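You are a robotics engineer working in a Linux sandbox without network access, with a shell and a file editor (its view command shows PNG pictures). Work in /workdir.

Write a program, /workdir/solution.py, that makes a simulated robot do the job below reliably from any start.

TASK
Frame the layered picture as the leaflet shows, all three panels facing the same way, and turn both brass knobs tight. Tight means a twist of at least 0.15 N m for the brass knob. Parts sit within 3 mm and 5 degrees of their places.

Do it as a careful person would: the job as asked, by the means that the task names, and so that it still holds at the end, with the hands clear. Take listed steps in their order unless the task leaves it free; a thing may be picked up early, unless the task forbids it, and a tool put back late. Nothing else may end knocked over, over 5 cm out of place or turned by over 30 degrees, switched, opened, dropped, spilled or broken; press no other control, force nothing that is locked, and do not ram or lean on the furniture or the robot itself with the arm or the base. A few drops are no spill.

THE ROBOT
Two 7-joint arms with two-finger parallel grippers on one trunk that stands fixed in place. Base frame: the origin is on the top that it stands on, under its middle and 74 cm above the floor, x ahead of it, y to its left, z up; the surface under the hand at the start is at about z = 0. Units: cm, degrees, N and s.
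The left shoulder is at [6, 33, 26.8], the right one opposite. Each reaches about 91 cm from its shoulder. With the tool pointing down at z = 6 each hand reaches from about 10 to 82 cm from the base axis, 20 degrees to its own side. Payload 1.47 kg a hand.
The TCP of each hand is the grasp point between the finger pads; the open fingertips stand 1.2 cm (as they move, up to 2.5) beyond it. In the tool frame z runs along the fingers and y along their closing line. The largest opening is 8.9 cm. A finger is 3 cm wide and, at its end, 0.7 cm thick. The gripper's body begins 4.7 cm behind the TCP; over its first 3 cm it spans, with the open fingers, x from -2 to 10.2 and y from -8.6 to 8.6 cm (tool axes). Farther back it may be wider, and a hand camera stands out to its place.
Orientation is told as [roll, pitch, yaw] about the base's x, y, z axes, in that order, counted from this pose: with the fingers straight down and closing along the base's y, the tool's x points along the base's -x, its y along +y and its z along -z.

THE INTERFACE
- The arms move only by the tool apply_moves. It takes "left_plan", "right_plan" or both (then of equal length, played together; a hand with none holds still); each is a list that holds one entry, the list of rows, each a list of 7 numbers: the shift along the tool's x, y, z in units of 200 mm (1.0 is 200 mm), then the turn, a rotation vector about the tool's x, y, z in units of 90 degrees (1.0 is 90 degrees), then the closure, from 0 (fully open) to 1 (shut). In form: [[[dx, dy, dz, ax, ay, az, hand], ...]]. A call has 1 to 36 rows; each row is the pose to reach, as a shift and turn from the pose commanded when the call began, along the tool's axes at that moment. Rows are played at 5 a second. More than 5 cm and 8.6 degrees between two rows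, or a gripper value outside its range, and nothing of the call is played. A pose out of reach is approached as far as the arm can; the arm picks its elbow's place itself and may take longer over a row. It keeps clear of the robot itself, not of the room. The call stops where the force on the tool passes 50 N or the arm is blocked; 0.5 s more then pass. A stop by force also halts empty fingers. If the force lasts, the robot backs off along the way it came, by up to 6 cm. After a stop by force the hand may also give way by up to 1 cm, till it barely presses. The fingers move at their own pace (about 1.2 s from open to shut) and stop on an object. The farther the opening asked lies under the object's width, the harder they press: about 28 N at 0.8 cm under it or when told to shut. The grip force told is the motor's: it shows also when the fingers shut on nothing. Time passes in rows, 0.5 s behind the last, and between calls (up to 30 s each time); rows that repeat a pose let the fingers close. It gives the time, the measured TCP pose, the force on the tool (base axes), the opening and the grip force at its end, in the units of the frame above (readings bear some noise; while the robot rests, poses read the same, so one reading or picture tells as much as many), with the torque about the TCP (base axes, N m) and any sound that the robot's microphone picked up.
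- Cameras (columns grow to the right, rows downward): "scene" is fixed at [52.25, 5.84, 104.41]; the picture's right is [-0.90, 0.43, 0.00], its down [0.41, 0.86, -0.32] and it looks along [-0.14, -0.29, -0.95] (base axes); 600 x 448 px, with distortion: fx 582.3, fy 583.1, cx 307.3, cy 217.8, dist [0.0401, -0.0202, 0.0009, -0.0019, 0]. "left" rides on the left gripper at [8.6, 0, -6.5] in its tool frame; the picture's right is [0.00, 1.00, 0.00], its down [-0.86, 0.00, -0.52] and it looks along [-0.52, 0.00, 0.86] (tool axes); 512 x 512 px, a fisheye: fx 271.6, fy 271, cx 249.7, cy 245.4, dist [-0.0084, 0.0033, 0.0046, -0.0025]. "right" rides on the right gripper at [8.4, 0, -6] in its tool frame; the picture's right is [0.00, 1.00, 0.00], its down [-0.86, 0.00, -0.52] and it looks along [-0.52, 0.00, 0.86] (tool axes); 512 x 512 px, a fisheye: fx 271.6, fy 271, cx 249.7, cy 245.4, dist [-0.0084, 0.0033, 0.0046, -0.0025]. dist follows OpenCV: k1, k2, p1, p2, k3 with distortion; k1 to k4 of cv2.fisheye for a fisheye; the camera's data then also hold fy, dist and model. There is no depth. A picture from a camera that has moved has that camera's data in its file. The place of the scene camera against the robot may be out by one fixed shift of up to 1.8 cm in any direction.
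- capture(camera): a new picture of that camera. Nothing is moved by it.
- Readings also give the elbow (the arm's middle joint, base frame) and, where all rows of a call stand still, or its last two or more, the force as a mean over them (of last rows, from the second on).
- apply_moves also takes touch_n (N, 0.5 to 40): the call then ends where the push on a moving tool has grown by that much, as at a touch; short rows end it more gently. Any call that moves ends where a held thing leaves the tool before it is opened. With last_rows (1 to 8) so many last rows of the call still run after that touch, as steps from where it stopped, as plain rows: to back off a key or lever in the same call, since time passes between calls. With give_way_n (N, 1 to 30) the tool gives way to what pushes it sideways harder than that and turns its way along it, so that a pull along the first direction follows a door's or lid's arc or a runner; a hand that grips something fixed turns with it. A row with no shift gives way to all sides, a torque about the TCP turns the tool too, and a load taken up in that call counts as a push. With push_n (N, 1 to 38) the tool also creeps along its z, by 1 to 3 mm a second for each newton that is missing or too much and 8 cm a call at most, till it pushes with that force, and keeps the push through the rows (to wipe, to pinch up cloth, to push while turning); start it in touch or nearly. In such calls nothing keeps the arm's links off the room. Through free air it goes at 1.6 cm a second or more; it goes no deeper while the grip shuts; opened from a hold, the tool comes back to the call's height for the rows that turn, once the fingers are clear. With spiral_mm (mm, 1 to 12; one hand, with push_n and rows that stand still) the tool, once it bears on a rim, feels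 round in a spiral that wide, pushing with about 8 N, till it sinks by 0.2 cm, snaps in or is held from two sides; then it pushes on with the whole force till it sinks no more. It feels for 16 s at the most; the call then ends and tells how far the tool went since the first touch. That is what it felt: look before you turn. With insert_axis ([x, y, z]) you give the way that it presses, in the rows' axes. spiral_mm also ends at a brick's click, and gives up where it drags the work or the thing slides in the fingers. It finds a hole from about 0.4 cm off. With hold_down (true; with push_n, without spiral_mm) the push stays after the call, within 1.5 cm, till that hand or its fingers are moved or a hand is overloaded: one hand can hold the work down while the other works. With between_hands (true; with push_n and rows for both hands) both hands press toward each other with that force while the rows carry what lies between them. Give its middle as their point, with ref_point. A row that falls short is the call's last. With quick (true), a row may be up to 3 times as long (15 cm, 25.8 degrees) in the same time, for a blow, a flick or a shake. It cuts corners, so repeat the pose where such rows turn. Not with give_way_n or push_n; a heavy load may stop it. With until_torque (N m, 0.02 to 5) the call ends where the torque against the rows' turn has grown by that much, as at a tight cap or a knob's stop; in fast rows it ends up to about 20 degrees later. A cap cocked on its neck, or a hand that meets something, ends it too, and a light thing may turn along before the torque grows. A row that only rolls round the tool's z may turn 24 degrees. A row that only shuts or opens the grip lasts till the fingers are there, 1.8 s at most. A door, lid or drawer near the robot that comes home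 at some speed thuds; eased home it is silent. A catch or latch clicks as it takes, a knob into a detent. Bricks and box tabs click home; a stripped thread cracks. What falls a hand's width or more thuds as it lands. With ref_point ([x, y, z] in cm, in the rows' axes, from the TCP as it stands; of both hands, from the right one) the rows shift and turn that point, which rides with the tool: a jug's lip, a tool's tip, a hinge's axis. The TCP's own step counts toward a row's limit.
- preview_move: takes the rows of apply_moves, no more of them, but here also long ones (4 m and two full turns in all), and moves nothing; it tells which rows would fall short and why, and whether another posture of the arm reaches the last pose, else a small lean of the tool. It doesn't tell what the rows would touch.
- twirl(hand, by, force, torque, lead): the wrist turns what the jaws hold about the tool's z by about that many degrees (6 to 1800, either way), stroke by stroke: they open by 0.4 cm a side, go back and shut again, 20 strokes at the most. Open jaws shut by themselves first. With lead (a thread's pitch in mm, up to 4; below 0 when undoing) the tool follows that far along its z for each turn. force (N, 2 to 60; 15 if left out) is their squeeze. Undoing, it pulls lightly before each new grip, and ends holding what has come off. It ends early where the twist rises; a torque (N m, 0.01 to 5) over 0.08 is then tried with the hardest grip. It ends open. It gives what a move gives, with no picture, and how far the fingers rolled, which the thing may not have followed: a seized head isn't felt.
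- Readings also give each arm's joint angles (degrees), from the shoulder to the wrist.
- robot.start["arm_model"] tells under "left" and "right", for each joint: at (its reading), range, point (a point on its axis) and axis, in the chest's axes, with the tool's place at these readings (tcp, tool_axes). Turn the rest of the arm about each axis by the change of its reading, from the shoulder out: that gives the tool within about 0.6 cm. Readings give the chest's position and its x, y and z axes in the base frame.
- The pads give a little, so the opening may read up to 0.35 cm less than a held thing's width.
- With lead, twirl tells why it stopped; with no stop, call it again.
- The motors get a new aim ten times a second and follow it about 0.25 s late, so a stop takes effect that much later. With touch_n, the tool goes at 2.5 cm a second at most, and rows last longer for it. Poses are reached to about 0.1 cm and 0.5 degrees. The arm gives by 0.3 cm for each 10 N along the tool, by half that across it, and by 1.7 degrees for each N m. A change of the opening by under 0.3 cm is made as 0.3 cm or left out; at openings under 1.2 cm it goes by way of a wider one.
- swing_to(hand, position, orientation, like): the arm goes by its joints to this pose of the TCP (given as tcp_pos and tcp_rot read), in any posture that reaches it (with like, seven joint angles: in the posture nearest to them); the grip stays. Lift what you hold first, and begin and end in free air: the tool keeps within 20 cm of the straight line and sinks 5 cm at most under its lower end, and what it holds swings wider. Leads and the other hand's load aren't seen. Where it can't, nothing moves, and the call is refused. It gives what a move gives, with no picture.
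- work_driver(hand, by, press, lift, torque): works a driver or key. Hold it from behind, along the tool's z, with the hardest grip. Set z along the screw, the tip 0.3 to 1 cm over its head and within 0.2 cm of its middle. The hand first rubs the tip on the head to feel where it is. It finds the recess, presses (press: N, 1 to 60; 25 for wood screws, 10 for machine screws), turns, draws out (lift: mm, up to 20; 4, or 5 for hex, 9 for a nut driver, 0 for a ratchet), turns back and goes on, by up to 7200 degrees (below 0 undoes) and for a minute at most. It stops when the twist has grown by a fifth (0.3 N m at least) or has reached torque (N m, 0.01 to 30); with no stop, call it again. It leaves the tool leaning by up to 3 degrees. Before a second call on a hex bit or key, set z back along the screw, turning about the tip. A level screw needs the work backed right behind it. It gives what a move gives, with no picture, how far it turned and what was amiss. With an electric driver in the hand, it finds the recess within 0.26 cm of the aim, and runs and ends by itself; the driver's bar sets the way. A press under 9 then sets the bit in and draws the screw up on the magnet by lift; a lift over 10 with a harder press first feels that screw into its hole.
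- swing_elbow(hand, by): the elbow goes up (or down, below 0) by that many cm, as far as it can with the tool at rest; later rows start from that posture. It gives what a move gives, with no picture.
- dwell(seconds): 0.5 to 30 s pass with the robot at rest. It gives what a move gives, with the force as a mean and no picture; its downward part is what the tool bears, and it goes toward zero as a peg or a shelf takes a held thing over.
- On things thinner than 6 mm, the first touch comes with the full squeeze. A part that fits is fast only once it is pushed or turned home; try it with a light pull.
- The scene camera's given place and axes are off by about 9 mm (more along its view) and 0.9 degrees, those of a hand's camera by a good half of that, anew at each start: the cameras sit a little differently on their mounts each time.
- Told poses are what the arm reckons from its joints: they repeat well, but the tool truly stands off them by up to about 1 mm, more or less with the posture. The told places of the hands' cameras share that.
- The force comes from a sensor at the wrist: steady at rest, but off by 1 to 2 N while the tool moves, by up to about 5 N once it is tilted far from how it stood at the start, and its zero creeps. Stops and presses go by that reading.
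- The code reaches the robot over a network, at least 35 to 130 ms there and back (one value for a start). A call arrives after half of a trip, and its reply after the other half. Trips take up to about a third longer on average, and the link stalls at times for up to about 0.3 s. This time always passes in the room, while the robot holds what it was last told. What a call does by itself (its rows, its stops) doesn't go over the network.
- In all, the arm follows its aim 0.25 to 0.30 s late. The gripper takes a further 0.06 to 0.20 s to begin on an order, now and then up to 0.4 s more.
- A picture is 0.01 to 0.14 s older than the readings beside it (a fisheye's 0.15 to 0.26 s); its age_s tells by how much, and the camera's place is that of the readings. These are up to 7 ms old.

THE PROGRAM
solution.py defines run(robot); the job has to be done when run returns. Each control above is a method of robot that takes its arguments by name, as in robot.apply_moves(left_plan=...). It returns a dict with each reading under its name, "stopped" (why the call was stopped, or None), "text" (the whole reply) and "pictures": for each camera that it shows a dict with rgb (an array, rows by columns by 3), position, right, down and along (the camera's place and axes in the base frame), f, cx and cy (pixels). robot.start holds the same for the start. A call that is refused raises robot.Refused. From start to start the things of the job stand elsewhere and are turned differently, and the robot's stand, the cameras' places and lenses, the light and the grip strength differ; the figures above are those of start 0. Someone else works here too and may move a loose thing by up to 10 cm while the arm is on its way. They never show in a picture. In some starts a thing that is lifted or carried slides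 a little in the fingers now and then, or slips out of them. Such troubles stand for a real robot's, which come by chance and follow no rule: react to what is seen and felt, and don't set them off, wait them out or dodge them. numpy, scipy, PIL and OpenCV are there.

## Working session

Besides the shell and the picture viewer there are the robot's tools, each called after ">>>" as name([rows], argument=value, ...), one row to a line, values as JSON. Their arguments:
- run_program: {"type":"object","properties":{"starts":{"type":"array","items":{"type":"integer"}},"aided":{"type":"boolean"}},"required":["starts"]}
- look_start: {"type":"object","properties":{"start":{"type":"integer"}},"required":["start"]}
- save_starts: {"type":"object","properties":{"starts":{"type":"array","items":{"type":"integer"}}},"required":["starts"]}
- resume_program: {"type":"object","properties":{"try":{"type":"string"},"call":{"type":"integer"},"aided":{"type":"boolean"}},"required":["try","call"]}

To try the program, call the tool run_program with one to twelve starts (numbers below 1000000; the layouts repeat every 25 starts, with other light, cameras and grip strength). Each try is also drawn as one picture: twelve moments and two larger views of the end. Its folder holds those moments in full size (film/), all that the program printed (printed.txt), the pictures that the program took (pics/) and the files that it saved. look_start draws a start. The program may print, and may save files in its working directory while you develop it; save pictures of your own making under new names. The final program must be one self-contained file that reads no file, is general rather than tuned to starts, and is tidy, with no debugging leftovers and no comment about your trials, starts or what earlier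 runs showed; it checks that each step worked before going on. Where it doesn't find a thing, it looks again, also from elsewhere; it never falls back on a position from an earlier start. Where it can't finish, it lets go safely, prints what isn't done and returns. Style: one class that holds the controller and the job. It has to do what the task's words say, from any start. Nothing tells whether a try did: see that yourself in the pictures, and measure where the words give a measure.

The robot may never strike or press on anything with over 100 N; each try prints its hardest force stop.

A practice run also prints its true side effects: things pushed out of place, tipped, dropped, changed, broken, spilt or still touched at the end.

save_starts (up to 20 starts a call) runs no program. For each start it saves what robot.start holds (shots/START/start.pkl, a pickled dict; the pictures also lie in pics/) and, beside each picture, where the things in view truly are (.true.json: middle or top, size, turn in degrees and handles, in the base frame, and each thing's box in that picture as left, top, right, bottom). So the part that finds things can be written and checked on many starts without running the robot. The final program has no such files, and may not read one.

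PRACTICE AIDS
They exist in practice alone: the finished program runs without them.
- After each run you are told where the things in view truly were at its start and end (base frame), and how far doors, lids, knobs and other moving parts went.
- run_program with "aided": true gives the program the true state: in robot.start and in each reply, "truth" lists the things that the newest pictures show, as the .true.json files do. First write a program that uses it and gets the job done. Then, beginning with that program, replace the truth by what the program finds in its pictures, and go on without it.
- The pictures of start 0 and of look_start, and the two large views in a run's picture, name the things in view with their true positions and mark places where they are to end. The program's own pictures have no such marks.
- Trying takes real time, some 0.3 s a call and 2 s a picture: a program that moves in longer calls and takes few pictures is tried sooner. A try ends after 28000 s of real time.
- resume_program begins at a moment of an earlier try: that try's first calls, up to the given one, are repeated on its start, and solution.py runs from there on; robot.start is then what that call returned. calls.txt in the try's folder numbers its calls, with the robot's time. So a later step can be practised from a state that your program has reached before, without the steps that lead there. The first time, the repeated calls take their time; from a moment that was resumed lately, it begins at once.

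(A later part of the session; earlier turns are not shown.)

```bash
cd /workdir && cat src/1_base.py
```

```text
"""Frames the layered picture: two posts, three panels, the rail and two brass knobs.

Lengths are in cm, angles in degrees, and poses are 4 x 4 matrices in the base frame.
"""
import contextlib
import itertools
from types import SimpleNamespace as Record

import cv2
import numpy as np
from scipy.ndimage import uniform_filter
from scipy.spatial.transform import Rotation

X, Y, Z = np.eye(3)


# ---------------------------------------------------------------- geometry

def unit(v):
    return v / np.maximum(np.linalg.norm(v, axis=-1, keepdims=True), 1e-9)


def shift(x=0.0, y=0.0, z=0.0):
    pose = np.eye(4)
    pose[:3, 3] = x, y, z
    return pose


def turn(axis, degrees):
    """The turn about the axis 'x', 'y' or 'z'; an array of angles gives an array of poses."""
    angle = np.radians(degrees)
    i, j = {'x': (1, 2), 'y': (2, 0), 'z': (0, 1)}[axis]
    pose = np.tile(np.eye(4), np.shape(angle) + (1, 1))
    pose[..., i, i] = pose[..., j, j] = np.cos(angle)
    pose[..., j, i] = np.sin(angle)
    pose[..., i, j] = -np.sin(angle)
    return pose


def make_pose(position, axes):
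    pose = shift(*position)
    pose[:3, :3] = axes
    return pose


def pose_along(position, z_axis, x_hint):
    """The pose with the given z axis whose x axis is as near to the hint as can be."""
    z_axis = unit(z_axis)
    y_axis = unit(np.cross(z_axis, x_hint + np.array([1e-5, 2e-5, 3e-5])))
    return make_pose(position, np.column_stack([np.cross(y_axis, z_axis), y_axis, z_axis]))


def flat_pose(x, y, z, yaw):
    return shift(x, y, z) @ turn('z', yaw)


def inverse(pose):
    return np.linalg.inv(pose)


def place(pose, points):
    return np.asarray(points, float) @ pose[:3, :3].T + pose[:3, 3]


def twist(step):
    """The pose for a shift and a rotation vector."""
    return make_pose(step[:3], Rotation.from_rotvec(step[3:], degrees=True).as_matrix())


def step_between(a, b):
    """The shift and rotation vector, in the axes of pose a, that lead to pose b."""
    change = inverse(a) @ b
    return np.r_[change[:3, 3], Rotation.from_matrix(change[:3, :3]).as_rotvec(degrees=True)]


def apart(a, b):
    """The distance and the angle between two poses."""
    step = step_between(a, b)
    return np.linalg.norm(step[:3]), np.linalg.norm(step[3:])


def angle_between(a, b):
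    return np.degrees(np.arccos(np.clip(np.sum(unit(a) * unit(b), axis=-1), -1, 1)))


def ramp(value, zero, one):
    return np.clip((value - zero) / (one - zero), 0, 1)


def boxes(*ranges):
    """Boxes as rows of centre (3), axes (9) and half sizes (3), from their x, y and z ranges."""
    ranges = np.array(ranges, float).reshape(-1, 3, 2)
    axes = np.tile(np.eye(3).ravel(), (len(ranges), 1))
    return np.hstack([ranges.mean(2), axes, np.ptp(ranges, axis=2) / 2])


def unpack(solid):
    return solid[..., :3], solid[..., 3:12].reshape(solid.shape[:-1] + (3, 3)), solid[..., 12:]


def place_boxes(pose, solid):
    """The boxes moved by a pose, or by each of an array of poses."""
    centre, axes, half = unpack(solid)
    centre = centre @ np.swapaxes(pose[..., :3, :3], -1, -2) + pose[..., None, :3, 3]
    axes = (pose[..., None, :3, :3] @ axes).reshape(centre.shape[:-1] + (9,))
    return np.concatenate([centre, axes, np.broadcast_to(half, centre.shape)], -1)


def cylinder(radius, height):
    """An upright cylinder, made up of boxes."""
    box = boxes(-0.92 * radius, 0.92 * radius, -0.39 * radius, 0.39 * radius, 0, height)
    return place_boxes(turn('z', np.arange(0, 180, 45)), box)[:, 0]


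def grown(solid, by):
    return solid + np.r_[np.zeros(12), np.full(3, by)]


def corners(solid):
    centre, axes, half = unpack(solid)
    signs = np.array(list(itertools.product((-1, 1), repeat=3)))
    return centre[..., None, :] + (signs * half[..., None, :]) @ np.swapaxes(axes, -1, -2)


def lowest(solid):
    centre, axes, half = unpack(solid)
    return (centre[..., 2] - np.sum(np.abs(axes[..., 2, :]) * half, -1)).min(-1)


def clearance(moving, fixed, enough=4.0):
    """The least gap, up to `enough`, between each set of moving boxes and the fixed boxes."""
    gaps = np.full(len(moving), float(enough))
    centre, _, half = unpack(moving)
    radius = np.linalg.norm(half, axis=-1)
    for middle, frame, size in zip(*unpack(fixed)):
        local = (centre - middle) @ frame
        outside = np.linalg.norm(np.maximum(np.abs(local) - size, 0), axis=-1)
        near = np.nonzero((outside - radius < gaps[:, None]) & (gaps[:, None] > -1))
        if not len(near[0]):
            continue
        _, axes, extent = unpack(moving[near])
        axes = frame.T @ axes
        own = np.swapaxes(axes, 1, 2)
        crossed = unit(np.cross(np.eye(3)[None, :, None], own[:, None]).reshape(-1, 9, 3) + 1e-7)
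        tests = np.concatenate([np.broadcast_to(np.eye(3), own.shape), own, crossed], 1)
        gap = (np.abs(tests @ local[near][:, :, None]) - np.abs(tests @ axes) @ extent[:, :, None])
        np.minimum.at(gaps, near[0], (gap[..., 0] - np.abs(tests) @ size).max(1))
    return gaps


def hidden(points, eye, solid):
    """Which of the points lie behind or inside one of the boxes, as seen from the eye."""
    centre, _, half = unpack(solid)
    middle = points.mean(0)
    sight = eye - middle
    share = np.clip((centre - middle) @ sight / (sight @ sight), 0, 1)
    aside = np.linalg.norm(centre - middle - share[:, None] * sight, axis=1)
    spread = np.linalg.norm(points - middle, axis=1).max()
    centre, axes, half = unpack(solid[aside < np.linalg.norm(half, axis=1) + spread * (1 - share)])
    start = (points - centre[:, None]) @ axes
    ray = (eye - points) @ axes + 1e-9
    first, second = (-half[:, None] - start) / ray, (half[:, None] - start) / ray
    enter, leave = np.minimum(first, second).max(2), np.maximum(first, second).min(2)
    return ((enter < leave) & (leave > 0) & (leave < 1)).any(0)


# ---------------------------------------------------------------- the robot's build

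HANDS = ('right', 'left')
OTHER = {'right': 'left', 'left': 'right'}
SHOULDER = {'right': np.array([6.0, -33.0, 26.8]), 'left': np.array([6.0, 33.0, 26.8])}
SENSE = {'right': np.ones(7), 'left': np.array([-1.0, 1, -1, 1, -1, 1, -1])}
JOINT_LOW = np.array([-175.0, -116, -175, 27, -175, -95, -175])
JOINT_HIGH = np.array([175.0, 118, 175, 181, 175, 178, 175])
UPPER_ARM = np.array([5.25, 0, 29.3])
FOREARM = np.array([-7.75, 0, 34.25])
WRIST_TO_TCP = np.array([-7.6, 0, 24.68])
TOOL_DOWN = turn('y', 180)
ROW_UNITS = (20, 20, 20, 90, 90, 90)
FULL_OPENING = 8.9
PAD_MIDDLE = 1.5
HAND_CAMERA = (8.6, 0, -6.7)
LINKS = (boxes((-4.8, 4.8, -7, 7, 4, 20), (-3, 9.5, -7, 7, 20, 34)),
         boxes((-11.5, 3, -8, 8, -4, 15), (-11.7, -3.8, -5, 5, 15, 37)),
         boxes((-4, 4, -6, 6, -4, 4), (-11.6, -3.6, -4, 4, -4.5, 6)))
TRUNK = np.vstack([place_boxes(shift(-0.4), cylinder(4.85, 4.3)),
                   boxes((-4.6, 4, -2.2, 2.2, 4, 7.5), (-9.8, 7.2, -2.9, 2.9, 7.2, 11)),
                   place_boxes(shift(0, 0, 10) @ turn('y', -14), boxes(-2.5, 2.5, -2, 2, 0, 90))])


def fingertip(opening):
    """How far the fingertips stand beyond the TCP."""
    return np.sqrt(30.25 - (opening / 2 - 0.9) ** 2) - 2.99


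def gripper_boxes(opening):
    """The gripper in the tool frame: two pads, two fingers, four links, the body, the camera."""
    tip, side = fingertip(opening), opening / 2
    limbs = [(1.5, side, side + 0.7, tip - 4.2, tip), (1.3, side + 0.1, side + 1.35, tip - 5.4, tip - 1.1),
             (1.0, side + 0.3, side + 3.2, tip - 7.2, tip - 4.7),
             (0.9, side + 2.5, 5.35 + 0.73 * side, tip - 9.2, tip - 6.0)]
    fingers = [(-x, x, s * y0, s * y1, z0, z1) for x, y0, y1, z0, z1 in limbs for s in (1, -1)]
    return boxes(*fingers, (-2.4, 2.4, -5.3, 5.3, -8.5, -4.7), (-3.7, 3.7, -5, 5, -19, -8.5),
                 (-5.8, -3, -1.8, 1.8, -12.2, -8.2), (3, 8, -0.6, 0.6, -12.6, -8.8),
                 (7.4, 10.8, -1.6, 1.6, -9.8, -6.0))


def link_poses(hand, joints):
    """The poses of the upper arm, the forearm, the wrist and the tool for arrays of joint angles."""
    q = np.moveaxis(np.asarray(joints, float) * SENSE[hand], -1, 0)
    upper = shift(*SHOULDER[hand]) @ turn('z', q[0]) @ turn('y', q[1]) @ turn('z', q[2])
    fore = upper @ shift(*UPPER_ARM) @ turn('y', q[3])
    wrist = fore @ shift(*FOREARM) @ turn('z', q[4]) @ turn('y', q[5])
    return upper, fore, wrist, wrist @ shift(*WRIST_TO_TCP) @ turn('z', 180 + q[6])


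def arm_boxes(hand, joints):
    """The moving links: upper arm (two boxes), forearm (two) and wrist (two)."""
    return np.concatenate([place_boxes(pose, link) for pose, link in zip(link_poses(hand, joints), LINKS)], -2)


def column_boxes(hand):
    """The arm's foot, column and shoulder."""
    rest = boxes((-5.5, 5.5, -5.5, 5.5, 0, 1), (-9, 0, -2.5, 2.5, 0, 7), (-5.5, 5.5, -5.5, 5.5, 20, 32))
    return place_boxes(shift(*SHOULDER[hand][:2]), np.vstack([cylinder(4.9, 21), rest]))


def keep_out(hand, shoulder):
    """The room round an arm's column, with this radius at the shoulder, that the robot lets no gripper into."""
    zone = np.vstack([cylinder(8.2, 10), cylinder(6.8, 22), place_boxes(shift(z=22), cylinder(shoulder, 11))])
    return place_boxes(shift(*SHOULDER[hand][:2]), zone)


def all_postures(hand, tools, step):
    """Inverse kinematics over a sweep of the last joint: the tool's index and the joint angles."""
    roll = np.arange(-168, 168.1, step)
    wrist = tools[:, None, :3, :3] @ turn('z', 180 - roll)[:, :3, :3]
    reach = tools[:, None, :3, 3] - SHOULDER[hand] - wrist @ WRIST_TO_TCP
    upper, fore = np.linalg.norm(UPPER_ARM), np.linalg.norm(FOREARM)
    bend = (np.sum(reach ** 2, -1) - upper ** 2 - fore ** 2) / (2 * upper * fore)
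    index, which = np.nonzero(np.abs(bend) < 0.97)
    wrist, reach, roll = wrist[index, which], unit(reach[index, which]), roll[which]
    elbow = np.degrees(np.arccos(bend[index, which])) + angle_between(UPPER_ARM, FOREARM)
    bent = turn('y', elbow)[:, :3, :3]
    local = unit(UPPER_ARM + bent @ FOREARM)
    a, b = np.sum(reach * wrist[:, :, 2], 1), -np.sum(reach * wrist[:, :, 0], 1)
    cosine = np.sum(local * bent[:, :, 2], 1) / np.hypot(a, b)
    keep = np.repeat(np.nonzero(np.abs(cosine) < 1)[0], 2)
    index, wrist, reach, bent, local = (v[keep] for v in (index, wrist, reach, bent, local))
    pitch = np.arctan2(b, a)[keep] + np.resize([1, -1], len(keep)) * np.arccos(cosine[keep])
    along = np.cos(pitch)[:, None] * wrist[:, :, 2] - np.sin(pitch)[:, None] * wrist[:, :, 0]

    def frame(u, v):
        normal = unit(np.cross(u, v))
        return np.stack([u, normal, np.cross(u, normal)], 2)

    arm = frame(reach, along) @ np.swapaxes(frame(local, bent[:, :, 2]), 1, 2)
    rest = np.swapaxes(arm @ bent, 1, 2) @ wrist
    lean = np.where(arm[:, 2, 0] < 0, 1, -1)
    joints = np.degrees(np.column_stack([
        np.arctan2(lean * arm[:, 1, 2], lean * arm[:, 0, 2]), lean * np.arccos(np.clip(arm[:, 2, 2], -1, 1)),
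        np.arctan2(lean * arm[:, 2, 1], -lean * arm[:, 2, 0]), np.radians(elbow[keep]),
        np.arctan2(-rest[:, 0, 1], rest[:, 1, 1]), pitch, np.radians(roll[keep])]))
    joints = (joints * SENSE[hand] + 180) % 360 - 180
    inside = joint_room(joints).min(1) > 5
    return index[inside], joints[inside]


def joint_room(joints):
    return np.minimum(joints - JOINT_LOW, JOINT_HIGH - joints)


def follow(hand, joints, tools):
    """The postures next to the given ones that reach the tool poses, and which of them do."""
    scale = np.array([20, 20, 20, 1])
    for _ in range(4):
        poses = link_poses(hand, joints[:, None] + 0.01 * np.eye(8, 7, -1))[3]
        slopes = 100 * ((poses[:, 1:] - poses[:, :1]) * scale).reshape(-1, 7, 16)
        miss = ((tools - poses[:, 0]) * scale).reshape(-1, 16, 1)
        change = np.linalg.solve(slopes @ np.swapaxes(slopes, 1, 2) + 1e-4 * np.eye(7), slopes @ miss)
        joints = joints + np.clip(change[..., 0], -15, 15)
    return joints, (np.abs(miss).max((1, 2)) < 0.1) & (joint_room(joints).min(1) > 4)


def strain(joints):
    """How awkward the postures are."""
    return ((joints[:, 2] / 50) ** 2 + 0.3 * (joints[:, 4] / 90) ** 2 + 0.5 * ramp(joints[:, 5], 20, -10)
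            + np.sum(ramp(joint_room(joints), 30, 5) ** 2, 1))


def self_clearance(hand, joints, gripper):
    """The least gap that an arm, with these boxes in its tool frame, leaves to itself and its column."""
    upper, fore, wrist, tool = link_poses(hand, joints)
    gripper = place_boxes(tool, gripper)
    end = np.concatenate([place_boxes(wrist, LINKS[2]), gripper], 1)
    return np.min([clearance(np.concatenate([place_boxes(fore, LINKS[1]), end], 1), column_boxes(hand)),
                   clearance(gripper[:, :len(gripper_boxes(0))], keep_out(hand, 6.8)),
                   clearance(place_boxes(inverse(upper), end), LINKS[0]),
                   clearance(place_boxes(inverse(fore), gripper), LINKS[1]) + 2], 0)


# ---------------------------------------------------------------- the things' shapes

# What tells a surface from its surroundings: weights of the logarithms of red, green and blue.
NONE, ANY, BLACK, PALE, BRASS, WOOD, GREEN, BLUE, PINK = range(9)
CONTRAST = np.array([[0, 0, 0], [0, 0, 0], [-0.3, -0.5, -0.2], [0.7, 0, 0.5], [0.7, 0.1, -0.8],
                     [1.0, 0.3, -0.7], [-0.6, 0.4, -0.5], [-0.7, 0, 0.7], [0.7, -1.4, 0.7]])

PLINTH_TOP = 2.8
SOCKET = 9.7
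POST_HEIGHT = 12.5
STUD_TOP = 15.1
TENON = 1.5
GROOVE_PITCH = 1.4
RAIL_HEIGHT = 1.6
PANEL_HALF = 9.05
RACK_FLOOR = 1.0
RACK_TOP = 2.4
RACK_PITCH = 5.25
OVER_RACK = 7.0
SLOTS = np.array([flat_pose(0, k * RACK_PITCH, RACK_FLOOR, yaw) for k in (-1, 0, 1) for yaw in (0, 180)])
SLOT_RIM = [(9.2, 0.3, 1.4), (-9.2, 0.3, 1.4), (-9.2, -0.3, 1.4), (9.2, -0.3, 1.4)]
FLIPS = np.array([np.eye(4)] + [turn(axis, 180) for axis in 'xyz'])
PLAY = np.array([0.08, 0.15, 0, 1.0, 0.2, 0.5])
THREAD = 0.1
STROKE = 140
TIGHT_NM = 0.25
KNOB_BASE = -1.2
KNOB_PROFILE = np.array([(1.08, -1.2), (1.28, -0.94), (1.28, 0.1), (1.06, 0.58), (0.93, 0.84),
                         (0.75, 1.04), (0.52, 1.19), (0.27, 1.27), (0, 1.3)])


def panel_top(name, x):
    """The height of a panel's upper edge along its length."""
    mean, swing, crest, wave = {'meadow': (4.9, 0.5, 0, 9.05), 'hills': (7.5, 1.3, -4.3, 13.6),
                                'sky': (12.4, 0, 0, 1)}[name]
    return mean + swing * np.cos(2 * np.pi * (x - crest) / wave)


def edge(a, b, first, second, outline, crease, spacing=0.8, weight=1.0):
    """Samples of the edge between two faces: point, direction, the faces' normals, the contrast
    where it is an outline, the contrast where both faces are seen, and the length it stands for."""
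    a, b = np.array(a, float), np.array(b, float)
    length = np.linalg.norm(b - a)
    count = max(1, round(length / spacing))
    points = a + ((np.arange(count) + 0.5) / count)[:, None] * (b - a)
    rest = np.r_[unit(b - a), first, second, outline, crease, weight * length / count]
    return np.hstack([points, np.tile(rest, (count, 1))])
< truncated lines 349-440 >
...LE), box_edges(block, NONE, NONE, 1.5, -Z, PALE)]))


def round_edges(kind, eye):
    """The outlines of the round shapes, which depend on where they are seen from."""
    if kind == 'post':
        side = unit(np.cross(Z, eye))
        far, top = np.cross(Z, side), STUD_TOP * Z
        return [edge(0.3 * s + (POST_HEIGHT + 0.2) * Z, 0.3 * s + top - 0.2 * Z, s - far, s + far,
                     BRASS, NONE, 0.45, 2) for s in (side, -side)] + [
            edge(top + 0.24 * s - 0.05 * side, top + 0.24 * s + 0.05 * side, Z, s, BRASS, NONE, 1, 10)
            for s in (far, -far)]
    if kind != 'knob':
        return []
    frame = pose_along(np.zeros(3), eye, X)
    sight, out = frame[:3, 2], unit(place(frame, circle(0, 0, 1, 32)))
    normal = unit(out + sight * 1.25 / np.linalg.norm(eye))
    radial = unit(normal * (1, 1, 0))
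    extent = np.column_stack([np.sum(normal * radial, 1), normal[:, 2]]) @ KNOB_PROFILE.T
    radius, height = KNOB_PROFILE[extent.argmax(1)].T
    outline = np.hstack([radial * radius[:, None] + Z * height[:, None], np.cross(sight, out),
                         normal + sight, normal - sight, np.tile([BRASS, NONE, 0.3], (len(out), 1))])
    return [outline] + ([hole_edges(circle(0, KNOB_BASE, 0.33)[::-1], -Z, ANY, weight=1)]
                        if sight[2] < -0.45 else [])


PANELS = ('meadow', 'hills', 'sky')
STEPS = ('post', 'post', *PANELS, 'rail', 'knob', 'knob')
SHAPES = {
    'plinth': plinth_shape(), 'post': post_shape(), 'rail': rail_shape(), 'leaflet': leaflet_shape(),
    'meadow': panel_shape('meadow', GREEN), 'hills': panel_shape('hills', BLUE), 'sky': panel_shape('sky', PINK),
    'knob': Record(solid=boxes((-1.15, 1.15, -1.15, 1.15, KNOB_BASE, 0.3), (-0.7, 0.7, -0.7, 0.7, 0, 1.15)),
                   edges=np.zeros((0, 15))),
    'board': stand_shape((-12.5, 12.5, -11, 11, 0, 0.8), (-7.5, 7.5, 4.25, 9.75, 0.8, 2.6)),
    'rack': stand_shape((-10.75, 10.75, -8, 8, 0, RACK_FLOOR), (-10, 10, -7.25, 7.25, RACK_FLOOR, RACK_TOP)),
}


def new_thing(kind, pose, base=None):
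    """A thing may sit in a base, or be in a hand, which holds it at a pose in the tool frame."""
    return Record(kind=kind, pose=pose, base=base, hand=None, hold=None, misses=0, failed=[],
                  fallen=False, tight=False, done=False)


def in_rack(thing):
    return thing.base is not None and thing.base.kind == 'rack'


def on_edge(thing):
    return thing.kind in PANELS and thing.pose[2, 2] > 0.9


def upright(panel):
    """The pose that a panel on its lower edge has if it doesn't lean."""
    if in_rack(panel):
        return min(panel.base.pose @ SLOTS, key=lambda pose: sum(apart(pose, panel.pose)))
    return panel.pose @ turn('x', -np.degrees(np.arcsin(panel.pose[2, 1])))


def solid_of(thing):
    return place_boxes(thing.pose, SHAPES[thing.kind].solid)


def middle_of(thing):
    points = corners(SHAPES[thing.kind].solid).reshape(-1, 3)
    return place(thing.pose, (points.min(0) + points.max(0)) / 2)


# ---------------------------------------------------------------- grasps

SPINS = turn('z', np.arange(0, 360, 30))


def new_grasp(point, side, lean, depth, width, cost, slide=0.0, exact=True, spare=1.4):
    """A grasp from above, turned by `side` and leaned about the closing line, whose fingertips
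    stand `depth` beyond the point. Its pose is the tool's in the frame of the thing. Only an exact
    one will do for fitting the thing into the frame."""
    pose = (shift(*point) @ turn('z', side) @ TOOL_DOWN @ turn('y', lean)
            @ shift(slide, 0, depth - fingertip(width)))
    return Record(pose=pose, width=width, opening=width + spare, cost=cost, exact=exact,
                  solid=np.vstack([gripper_boxes(width + spare), gripper_boxes(width)[:2]]))


def post_grasps():
    for side, lean, height in itertools.product((0, 90, 180, 270), range(-105, 106, 15), (10.5, 8.5, 6)):
        width = 2.0 if side % 180 else 4.6
        cost = abs(lean) / 150 + 0.6 * (lean > 20) + 0.2 * (width < 3) + 0.1 * abs(height - 9)
        yield new_grasp((0.2, 0, height), side, lean, 1.5, width, cost)
        if abs(lean) >= 30 and width > 3:
            depth = (0.7 - 1.5 * abs(np.cos(np.radians(lean)))) / abs(np.sin(np.radians(lean)))
            yield new_grasp((0.2, 0, height), side, lean, depth, width, cost + 0.8 - 0.4 * depth)
    # Where it lies close to something, the fingertips take it wherever there is room.
    for side, lean, height, depth in itertools.product((0, 90, 180, 270), (-105, -90, -75, 75, 90, 105),
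                                                       np.arange(1, 12, 1.5), (-0.3, 0, 0.6)):
        yield new_grasp((0.2, 0, height), side, lean, depth, 2.0 if side % 180 else 4.6,
                        5 + abs(height - 6) / 2 - 2 * depth, exact=False, spare=0.7)


def panel_grasps(name):
    """A panel's pose in the fingers can be seen only if the camera looks at its end from outside."""
    for side, lean, x, overlap in itertools.product((0, 180), range(-50, 51, 10), np.arange(-6, 6.1, 0.75), (1.5, 2.7)):
        cost = abs(lean) / 40 + abs(x) / 4 + 0.8 * (2.7 - overlap)
        grasp = new_grasp((x, 0, panel_top(name, x) - overlap + 1), side, lean, 1.0, 0.4, cost, spare=0.9)
        grasp.exact = abs(place(grasp.pose, HAND_CAMERA)[0]) > PANEL_HALF + 1.5
        yield grasp
    # A low panel that lies flat is taken across its height, where its edges run parallel.
    places = {'meadow': (0, -4.5, 4.5), 'hills': (2.5,), 'sky': ()}[name]
    for x, face, side, lean, depth in itertools.product(places, (90, -90), (0, 180), range(-45, 46, 15), (-0.08, 0.05, 0.4, 1)):
        width = panel_top(name, x + np.array([0, 1.2])).max()
        grasp = new_grasp((0, 0, -depth), side, lean, 0, width, 6 + abs(lean) / 15 - 3 * depth, 1.5 * np.sign(lean), False)
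        grasp.pose = shift(x, 0, width / 2) @ turn('x', face) @ grasp.pose
        yield grasp


def rail_grasps():
    for side, lean, x in itertools.product((0, 180), range(-45, 46, 15), (0, -2, 2, -4, 4, -6, 6)):
        depth = (0.5 - 1.5 * abs(np.sin(np.radians(lean)))) / np.cos(np.radians(lean))
        yield new_grasp((x, 0, 0), side, lean, depth, 4.6, abs(lean) / 40 + abs(x) / 4)
        yield new_grasp((1.3 * x, 0, 0), side, lean, depth - 0.6, 4.6, 5 + abs(lean) / 20 + abs(x) / 2, spare=0.7)


def knob_grasps():
    """The more of the knob's fluted side lies well within the pads, the better."""
    yield new_grasp((0, 0, -0.9), 0, 0, 0, 2.55, 0)
    flute = np.linspace(-0.94, 0.1, 7)[:, None] * Z
    for lean, slide, depth in itertools.product(range(-165, 181, 15), (-0.8, -0.4, 0, 0.4, 0.8), (0.1, 0.4, 0.75)):
        grasp = new_grasp((0, 0, -0.5), 0, lean, depth, 2.55, 0, slide, False)
        x, _, z = place(inverse(grasp.pose), flute).T
        cover = ramp(np.minimum(fingertip(2.55) - z, 1.5 - np.abs(x)), 0, 0.5).mean()
        grasp.cost = 0.5 + abs(slide) / 2 + 4 * (1 - cover)
        if cover > 0.35:
            yield grasp
    # In a tight corner it is taken like a ball, from any side; most finely graded from above.
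    sides = itertools.product((-60, -30, 30, 60, 90), range(-165, 181, 15), [0], ((0, 0.8), (0, 0.35), (-0.7, 0.5), (0.7, 0.5)))
    above = itertools.product((-8, 0, 8), range(-40, 41, 8), range(0, 30, 5), ((-0.75, 0.35), (0.75, 0.35)))
    for tilt, lean, spin, (slide, depth) in (*sides, *above):
        grasp = new_grasp((0, 0, 0), 0, lean, depth, 2.75, 7 + abs(slide) - 2 * depth, slide, False, 0.8)
        grasp.pose = flat_pose(0, 0, -0.15, spin) @ turn('x', tilt) @ grasp.pose
        yield grasp


def usable_grasps(kind, grasps):
    """Those of the grasps in which only the fingers are near the thing."""
    grasps = list(grasps)
    bodies = np.array([place_boxes(grasp.pose, grasp.solid[8:13]) for grasp in grasps])
    return list(itertools.compress(grasps, clearance(bodies, SHAPES[kind].solid) > 0.5))


GRASPS = {kind: usable_grasps(kind, grasps) for kind, grasps in [
    ('post', post_grasps()), ('rail', rail_grasps()), ('knob', knob_grasps()),
    *[(name, panel_grasps(name)) for name in PANELS]]}


def new_spot(base, poses, depth=0.0, drops=(0,), costs=0.0, final=False):
    """A place for a thing: the poses it may have there, in the frame of a base or of the room, how
    deep it sits, the heights from which it may be let go, and what speaks against each pose."""
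    return Record(base=base, poses=[shift(z=drop) @ pose for drop in drops for pose in poses], depth=depth,
                  drops=np.repeat(drops, len(poses)), final=final,
                  costs=(2 * np.sqrt(drops)[:, None] + np.broadcast_to(costs, len(poses))).ravel())


def knob_spot(ground, tilt):
    """A place on the ground for a knob whose axis is to rest at this tilt. If it is set down
    somewhat askew, it settles by itself."""
    askew = np.array([0, 15, 30] * 2)
    poses = [ground @ shift(z=(KNOB_PROFILE @ (abs(tilted[0, 2]), -tilted[2, 2])).max()) @ spin @ tilted
             for tilted in turn('y', (tilt + askew) * np.repeat([1, -1], 3)) for spin in SPINS]
    return new_spot(None, poses, costs=np.repeat(askew / 40, len(SPINS)))


def spot_pose(spot, pose):
    return pose if spot.base is None else spot.base.pose @ pose


def cheapest(options, complaint):
    if not options:
        raise RuntimeError(complaint)
    return min(options, key=lambda option: option.cost)


def way_out(tools, depth):
    """The poses through which the tool leaves with a thing that sits so deep: up, then away."""
    risen = shift(z=depth + 0.7) @ tools
    upward = (tools[..., 2:3, 2:3] < -0.2) & (depth > 0)
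    return risen, np.where(upward, shift(z=4) @ risen, risen @ shift(z=-6))


# ---------------------------------------------------------------- pictures

# Where the survey looks from: hand, distance and bearing from its shoulder, height, turn of the tool.
SURVEY = (('right', 46, -48, 40, -40), ('left', 46, -50, 40, 0), ('left', 34, -60, 40, 60),
          ('left', 34, -35, 40, 30), ('right', 60, -38, 36, 0), ('right', 60, -15, 36, 0),
          ('right', 36, -25, 40, 100), ('right', 42, 25, 40, 0), ('right', 32, 0, 40, -30))
CELL = 0.5
GRID = np.stack(np.meshgrid(np.arange(-25, 105, CELL), np.arange(-105, 45, CELL)), -1).astype(np.float32)

# How far a fit may move a thing: three shifts and three turns, as standard deviations.
LOOSE = (1.0, 1.0, 0.6, 8.0, 8.0, 10.0)
FLAT = (1.5, 1.5, 0.01, 0.02, 0.02, 10.0)
GRIPPED = (0.8, 0.05, 0.8, 1.0, 8.0, 1.0)
LEVEL = (0.5, 0.08, 0.01, 1.0, 0.05, 1.0)
SLOTTED = (0.08, 0.04, 0.01, 1.5, 0.03, 0.2)
KNOWN = (0.07, 0.07, 0.05, 0.3, 0.4, 0.3)
# How far edges are looked for in the rounds of a fit from a rough pose, in pixels.
WIDE = (12, 8, 5, 3, 2, 1.5)


def project(lens, camera, points):
    """The pixels at which a fisheye camera at the given pose sees the points."""
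    local = (points - camera[:3, 3].astype(points.dtype)) @ camera[:3, :3].astype(points.dtype)
    aside = np.hypot(local[..., 0], local[..., 1]) + 1e-9
    angle = np.minimum(np.arctan2(aside, local[..., 2]), 1.4)
    k, square = [float(v) for v in lens['dist']], angle * angle
    scale = angle * (1 + square * (k[0] + square * (k[1] + square * (k[2] + square * k[3])))) / aside
    return np.stack([lens['cx'] + lens['f'] * scale * local[..., 0],
                     lens['cy'] + lens['fy'] * scale * local[..., 1]], -1)


def sample(image, pixels, how=cv2.INTER_LINEAR):
    """The image's values at a list or a table of pixels; 0 outside."""
    values = cv2.remap(image, np.array(pixels, np.float32, ndmin=3), None, how)
    return values[0] if pixels.ndim == 2 else values


def on_map(plan, points):
    return sample(plan, (points[..., :2] - GRID[0, 0]) / CELL)


def materials(rgb):
    """How much each pixel looks like each material, with the table top as the colour reference."""
    image = cv2.GaussianBlur(rgb.astype(np.float32), (0, 0), 0.8) + 4
    r, g, b = np.moveaxis(image, 2, 0)
    top = (g * g > 1.22 * r * b) & (g > b) & (g > r) & (r > 0.55 * g) & (b > 0.6 * g) & (g > 45)
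    tone = np.log(image / (np.percentile(image[top], 65, axis=0) if top.sum() > 500 else (118, 145, 122)))
    light, red, blue = tone[..., 1], tone[..., 0] - tone[..., 1], tone[..., 2] - tone[..., 1]
    table = ramp(np.hypot(red, blue), 0.13, 0.07) * ramp(light, -1.25, -0.95)
    floor = ramp(red, 0.33, 0.39) * ramp(np.abs(blue), 0.12, 0.08) * ramp(light, -1.2, -1.0)
    grey = ramp(blue, 0.08, 0.12) * ramp(red, 0.36, 0.3) * ramp(light, -0.15, -0.35)
    found = dict(
        table=table, floor=floor,
        black=np.maximum(grey, ramp(light, -0.8, -1.05) * (1 - table) * (1 - floor))
        * ramp(blue, 0.4, 0.3) * ramp(blue, -0.45, -0.3),
        pale=ramp(np.abs(red - 0.26), 0.11, 0.07) * ramp(np.abs(blue - 0.05), 0.12, 0.08) * ramp(light, -0.4, -0.2),
        wood=ramp(np.abs(red - 0.5), 0.23, 0.17) * ramp(blue, -0.08, -0.14) * ramp(blue, -0.48, -0.38)
        * ramp(light, -1.2, -1),
        brass=ramp(red, 0.15, 0.27) * ramp(red, 0.85, 0.75) * ramp(blue, -0.35, -0.45),
        meadow=ramp(red, 0.3, 0.2) * ramp(blue, -0.25, -0.4),
        hills=ramp(blue, 0.35, 0.5),
        sky=ramp(red, 0.42, 0.5) * ramp(blue, 0.06, 0.12))
    return {name: (255 * share).astype(np.uint8) for name, share in found.items()}


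def patch_kernel(patches, yaw, cell):
    """A filter that sums the weighted means over rectangles (weight, x, y, length, width)."""
    reach = int(max(np.hypot(abs(x) + a / 2, abs(y) + b / 2) for _, x, y, a, b in patches) / cell) + 1
    steps = np.arange(-reach, reach + 1) * cell
    local = np.stack(np.meshgrid(steps, steps), -1) @ turn('z', yaw)[:2, :2]
    kernel = np.zeros(local.shape[:2], np.float32)
    for weight, x, y, length, width in patches:
        inside = ramp((np.abs(local - (x, y)) - (length / 2, width / 2)).max(-1), cell / 2, -cell / 2)
        kernel += weight * inside / inside.sum()
    return kernel


def framed(length, width, rim=1.5, weight=0.6):
    """A rectangle that counts for a match, within a frame that counts against it."""
    x, y = (length + rim) / 2 + 0.5, (width + rim) / 2 + 0.5
    return [(1, 0, 0, length, width)] + [patch for s in (1, -1) for patch in (
        (-weight / 4, s * x, 0, rim, width), (-weight / 4, 0, s * y, length, rim))]


def best_matches(layers, yaws, least, count, thin=1, spacing=3.0):
    """The best places (x, y, yaw) for patterns of patches on plan maps."""
    grid = GRID[::thin, ::thin]
    scores = np.array([sum(cv2.filter2D(plan[::thin, ::thin], -1, patch_kernel(patches, yaw, CELL * thin),
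                                        borderType=cv2.BORDER_CONSTANT) for plan, patches in layers)
                       for yaw in yaws])
    best, which = scores.max(0), scores.argmax(0)
    found = []
    while len(found) < count and best.max() > least:
        cell = np.unravel_index(best.argmax(), best.shape)
        found.append((*grid[cell].astype(float), yaws[which[cell]]))
        best[np.linalg.norm(grid - grid[cell], axis=-1) < spacing] = -1
    return found
```

```bash
cd /workdir && sed -n 345,445p src/1_base.py
```

```text
    count = max(1, round(length / spacing))
    points = a + ((np.arange(count) + 0.5) / count)[:, None] * (b - a)
    rest = np.r_[unit(b - a), first, second, outline, crease, weight * length / count]
    return np.hstack([points, np.tile(rest, (count, 1))])


def box_edges(ranges, outline, crease, spacing=0.8, skip=None, top=None):
    """The edges of a box, but for those round the face with the normal `skip`."""
    centre, _, half = unpack(boxes(ranges)[0])
    rows = []
    for (i, j), s, t in itertools.product(((2, 0), (2, 1), (0, 1)), (1, -1), (1, -1)):
        first, second, along = s * np.eye(3)[i], t * np.eye(3)[j], np.eye(3)[3 - i - j] * half
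        if skip is None or max(first @ skip, second @ skip) < 0.5:
            middle = centre + (first + second) * half
            rows.append(edge(middle - along, middle + along, first, second, outline,
                             top if top and first[2] > 0 else crease, min(spacing, along.sum() / 2)))
    return np.vstack(rows)


def hole_edges(rim, normal, contrast, spacing=0.4, weight=2.0):
    """The edges of a hole whose rim runs anticlockwise about the normal."""
    rim = np.array(rim, float)
    return np.vstack([edge(a, b, normal, np.cross(normal, unit(b - a)), contrast, contrast, spacing, weight)
                      for a, b in zip(rim, np.roll(rim, -1, 0))])


def circle(x, z, radius, count=10):
    angles = np.arange(count) * 2 * np.pi / count
    radius = radius / np.cos(np.pi / count)
    return np.column_stack([x + radius * np.cos(angles), radius * np.sin(angles), np.full(count, z)])


def plinth_shape():
    body = (-12.5, 12.5, -4.25, 4.25, 0, PLINTH_TOP)
    rim = np.array([(0.635, 1.535, 0), (-0.635, 1.535, 0), (-0.635, -1.535, 0), (0.635, -1.535, 0)])
    sockets = [hole_edges(rim + (x, 0, PLINTH_TOP), Z, PALE) for x in (SOCKET, -SOCKET)]
    return Record(solid=boxes(body), edges=np.vstack([box_edges(body, PALE, NONE, 1, -Z, PALE)] + sockets))


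def post_shape():
    tenon = (-0.6, 0.6, -1.5, 1.5, -TENON, 0)
    walls = [-2.3, -1.75, -1.05, -0.35, 0.35, 1.05, 1.75, 2.3]
    rows = [box_edges((-0.8, 1.2, -2.3, 2.3, 0, POST_HEIGHT), BLACK, NONE, skip=X),
            box_edges(tenon, ANY, NONE, skip=Z)]
    for k, y in enumerate(walls):
        side, outer = (Y if k % 2 else -Y), k in (0, 7)
        rows.append(edge((1.2, y, 0), (1.2, y, POST_HEIGHT), X, side, BLACK, NONE) if outer else
                    edge((1.2, y, 0), (1.2, y, POST_HEIGHT), X, side, NONE, ANY, 1.5, 0.4))
        for z, end in ((0, -Z), (POST_HEIGHT, Z)) if k < 7 else ():
            x = 0.6 if k % 2 else 1.2
            rows.append(edge((x, y, z), (x, walls[k + 1], z), end, X, BLACK, NONE))
    ribs = [(0.5, 1.2, walls[k], walls[k + 1], 0, POST_HEIGHT) for k in (0, 2, 4, 6)]
    return Record(edges=np.vstack(rows), solid=boxes(
        (-0.8, 0.6, -2.3, 2.3, 0, POST_HEIGHT), tenon, (-0.2, 0.2, -0.2, 0.2, POST_HEIGHT, STUD_TOP), *ribs))


def rail_shape():
    body = (-11.3, 11.3, -2.3, 2.3, -RAIL_HEIGHT / 2, RAIL_HEIGHT / 2)
    holes = [hole_edges(circle(x, s * RAIL_HEIGHT / 2, 0.4)[::s], s * Z, PALE)
             for x in (SOCKET, -SOCKET) for s in (1, -1)]
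    return Record(solid=boxes(body), edges=np.vstack([box_edges(body, BLACK, NONE, 1)] + holes))


def panel_shape(name, paint):
    """A panel stands on its origin, with the painted face toward -y."""
    xs = np.linspace(-PANEL_HALF, PANEL_HALF, 25)
    rim = [(-PANEL_HALF, 0)] + list(zip(xs, panel_top(name, xs))) + [(PANEL_HALF, 0), (-PANEL_HALF, 0)]
    rows = []
    for (x0, z0), (x1, z1) in zip(rim, rim[1:]):
        out = unit(np.array([z0 - z1, 0, x1 - x0]))
        rows += [edge((x0, -0.2, z0), (x1, -0.2, z1), -Y, out, WOOD if out[2] > 0.5 else ANY, paint),
                 edge((x0, 0.2, z0), (x1, 0.2, z1), Y, out, *((WOOD, BLACK) if out[2] > 0.5 else (BRASS, NONE)))]
    for x, end in ((PANEL_HALF, X), (-PANEL_HALF, -X)):
        for z, face in ((panel_top(name, x), Z), (0, -Z)):
            rows.append(edge((x, -0.1, z), (x, 0.1, z), face, end, BRASS, PALE, 0.07, 20))
    stride = 24 if name == 'sky' else 3
    slices = [boxes(a, b, -0.2, 0.2, 0, panel_top(name, np.linspace(a, b, 5)).min())
              for a, b in zip(xs[::stride], xs[stride::stride])]
    ridge = np.column_stack([xs, 0 * xs, panel_top(name, xs) - 0.04])[::2] if name == 'hills' else []
    slices += [place_boxes(pose_along(a, b - a, Y), boxes(-0.2, 0.2, -1, 0, 0, np.linalg.norm(b - a)))
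               for a, b in zip(ridge, ridge[1:])]
    return Record(solid=np.vstack(slices), edges=np.vstack(rows))


def leaflet_shape():
    lean, sheet = shift(0, -9.7, 0.4) @ turn('x', -30), (-21, 21, 0, 0.2, 0, 30.2)
    rows = box_edges(sheet, PALE, NONE, 3)
    rows[:, :12] = (rows[:, :12].reshape(-1, 3) @ lean[:3, :3].T).reshape(-1, 12)
    rows[:, :3] += lean[:3, 3]
    prop = boxes((-19, 19, -9, 9.7, 0, 0.5), (-17, 17, -2, 9, 0, 12), (-17, 17, 3.5, 7, 12, 22))
    return Record(solid=np.vstack([place_boxes(lean, boxes(sheet)), prop]), edges=rows)


def stand_shape(base, block):
    return Record(solid=boxes(base, block), edges=np.vstack(
        [box_edges(base, BRASS, NONE, 1.5, top=PALE), box_edges(block, NONE, NONE, 1.5, -Z, PALE)]))


def round_edges(kind, eye):
    """The outlines of the round shapes, which depend on where they are seen from."""
    if kind == 'post':
```

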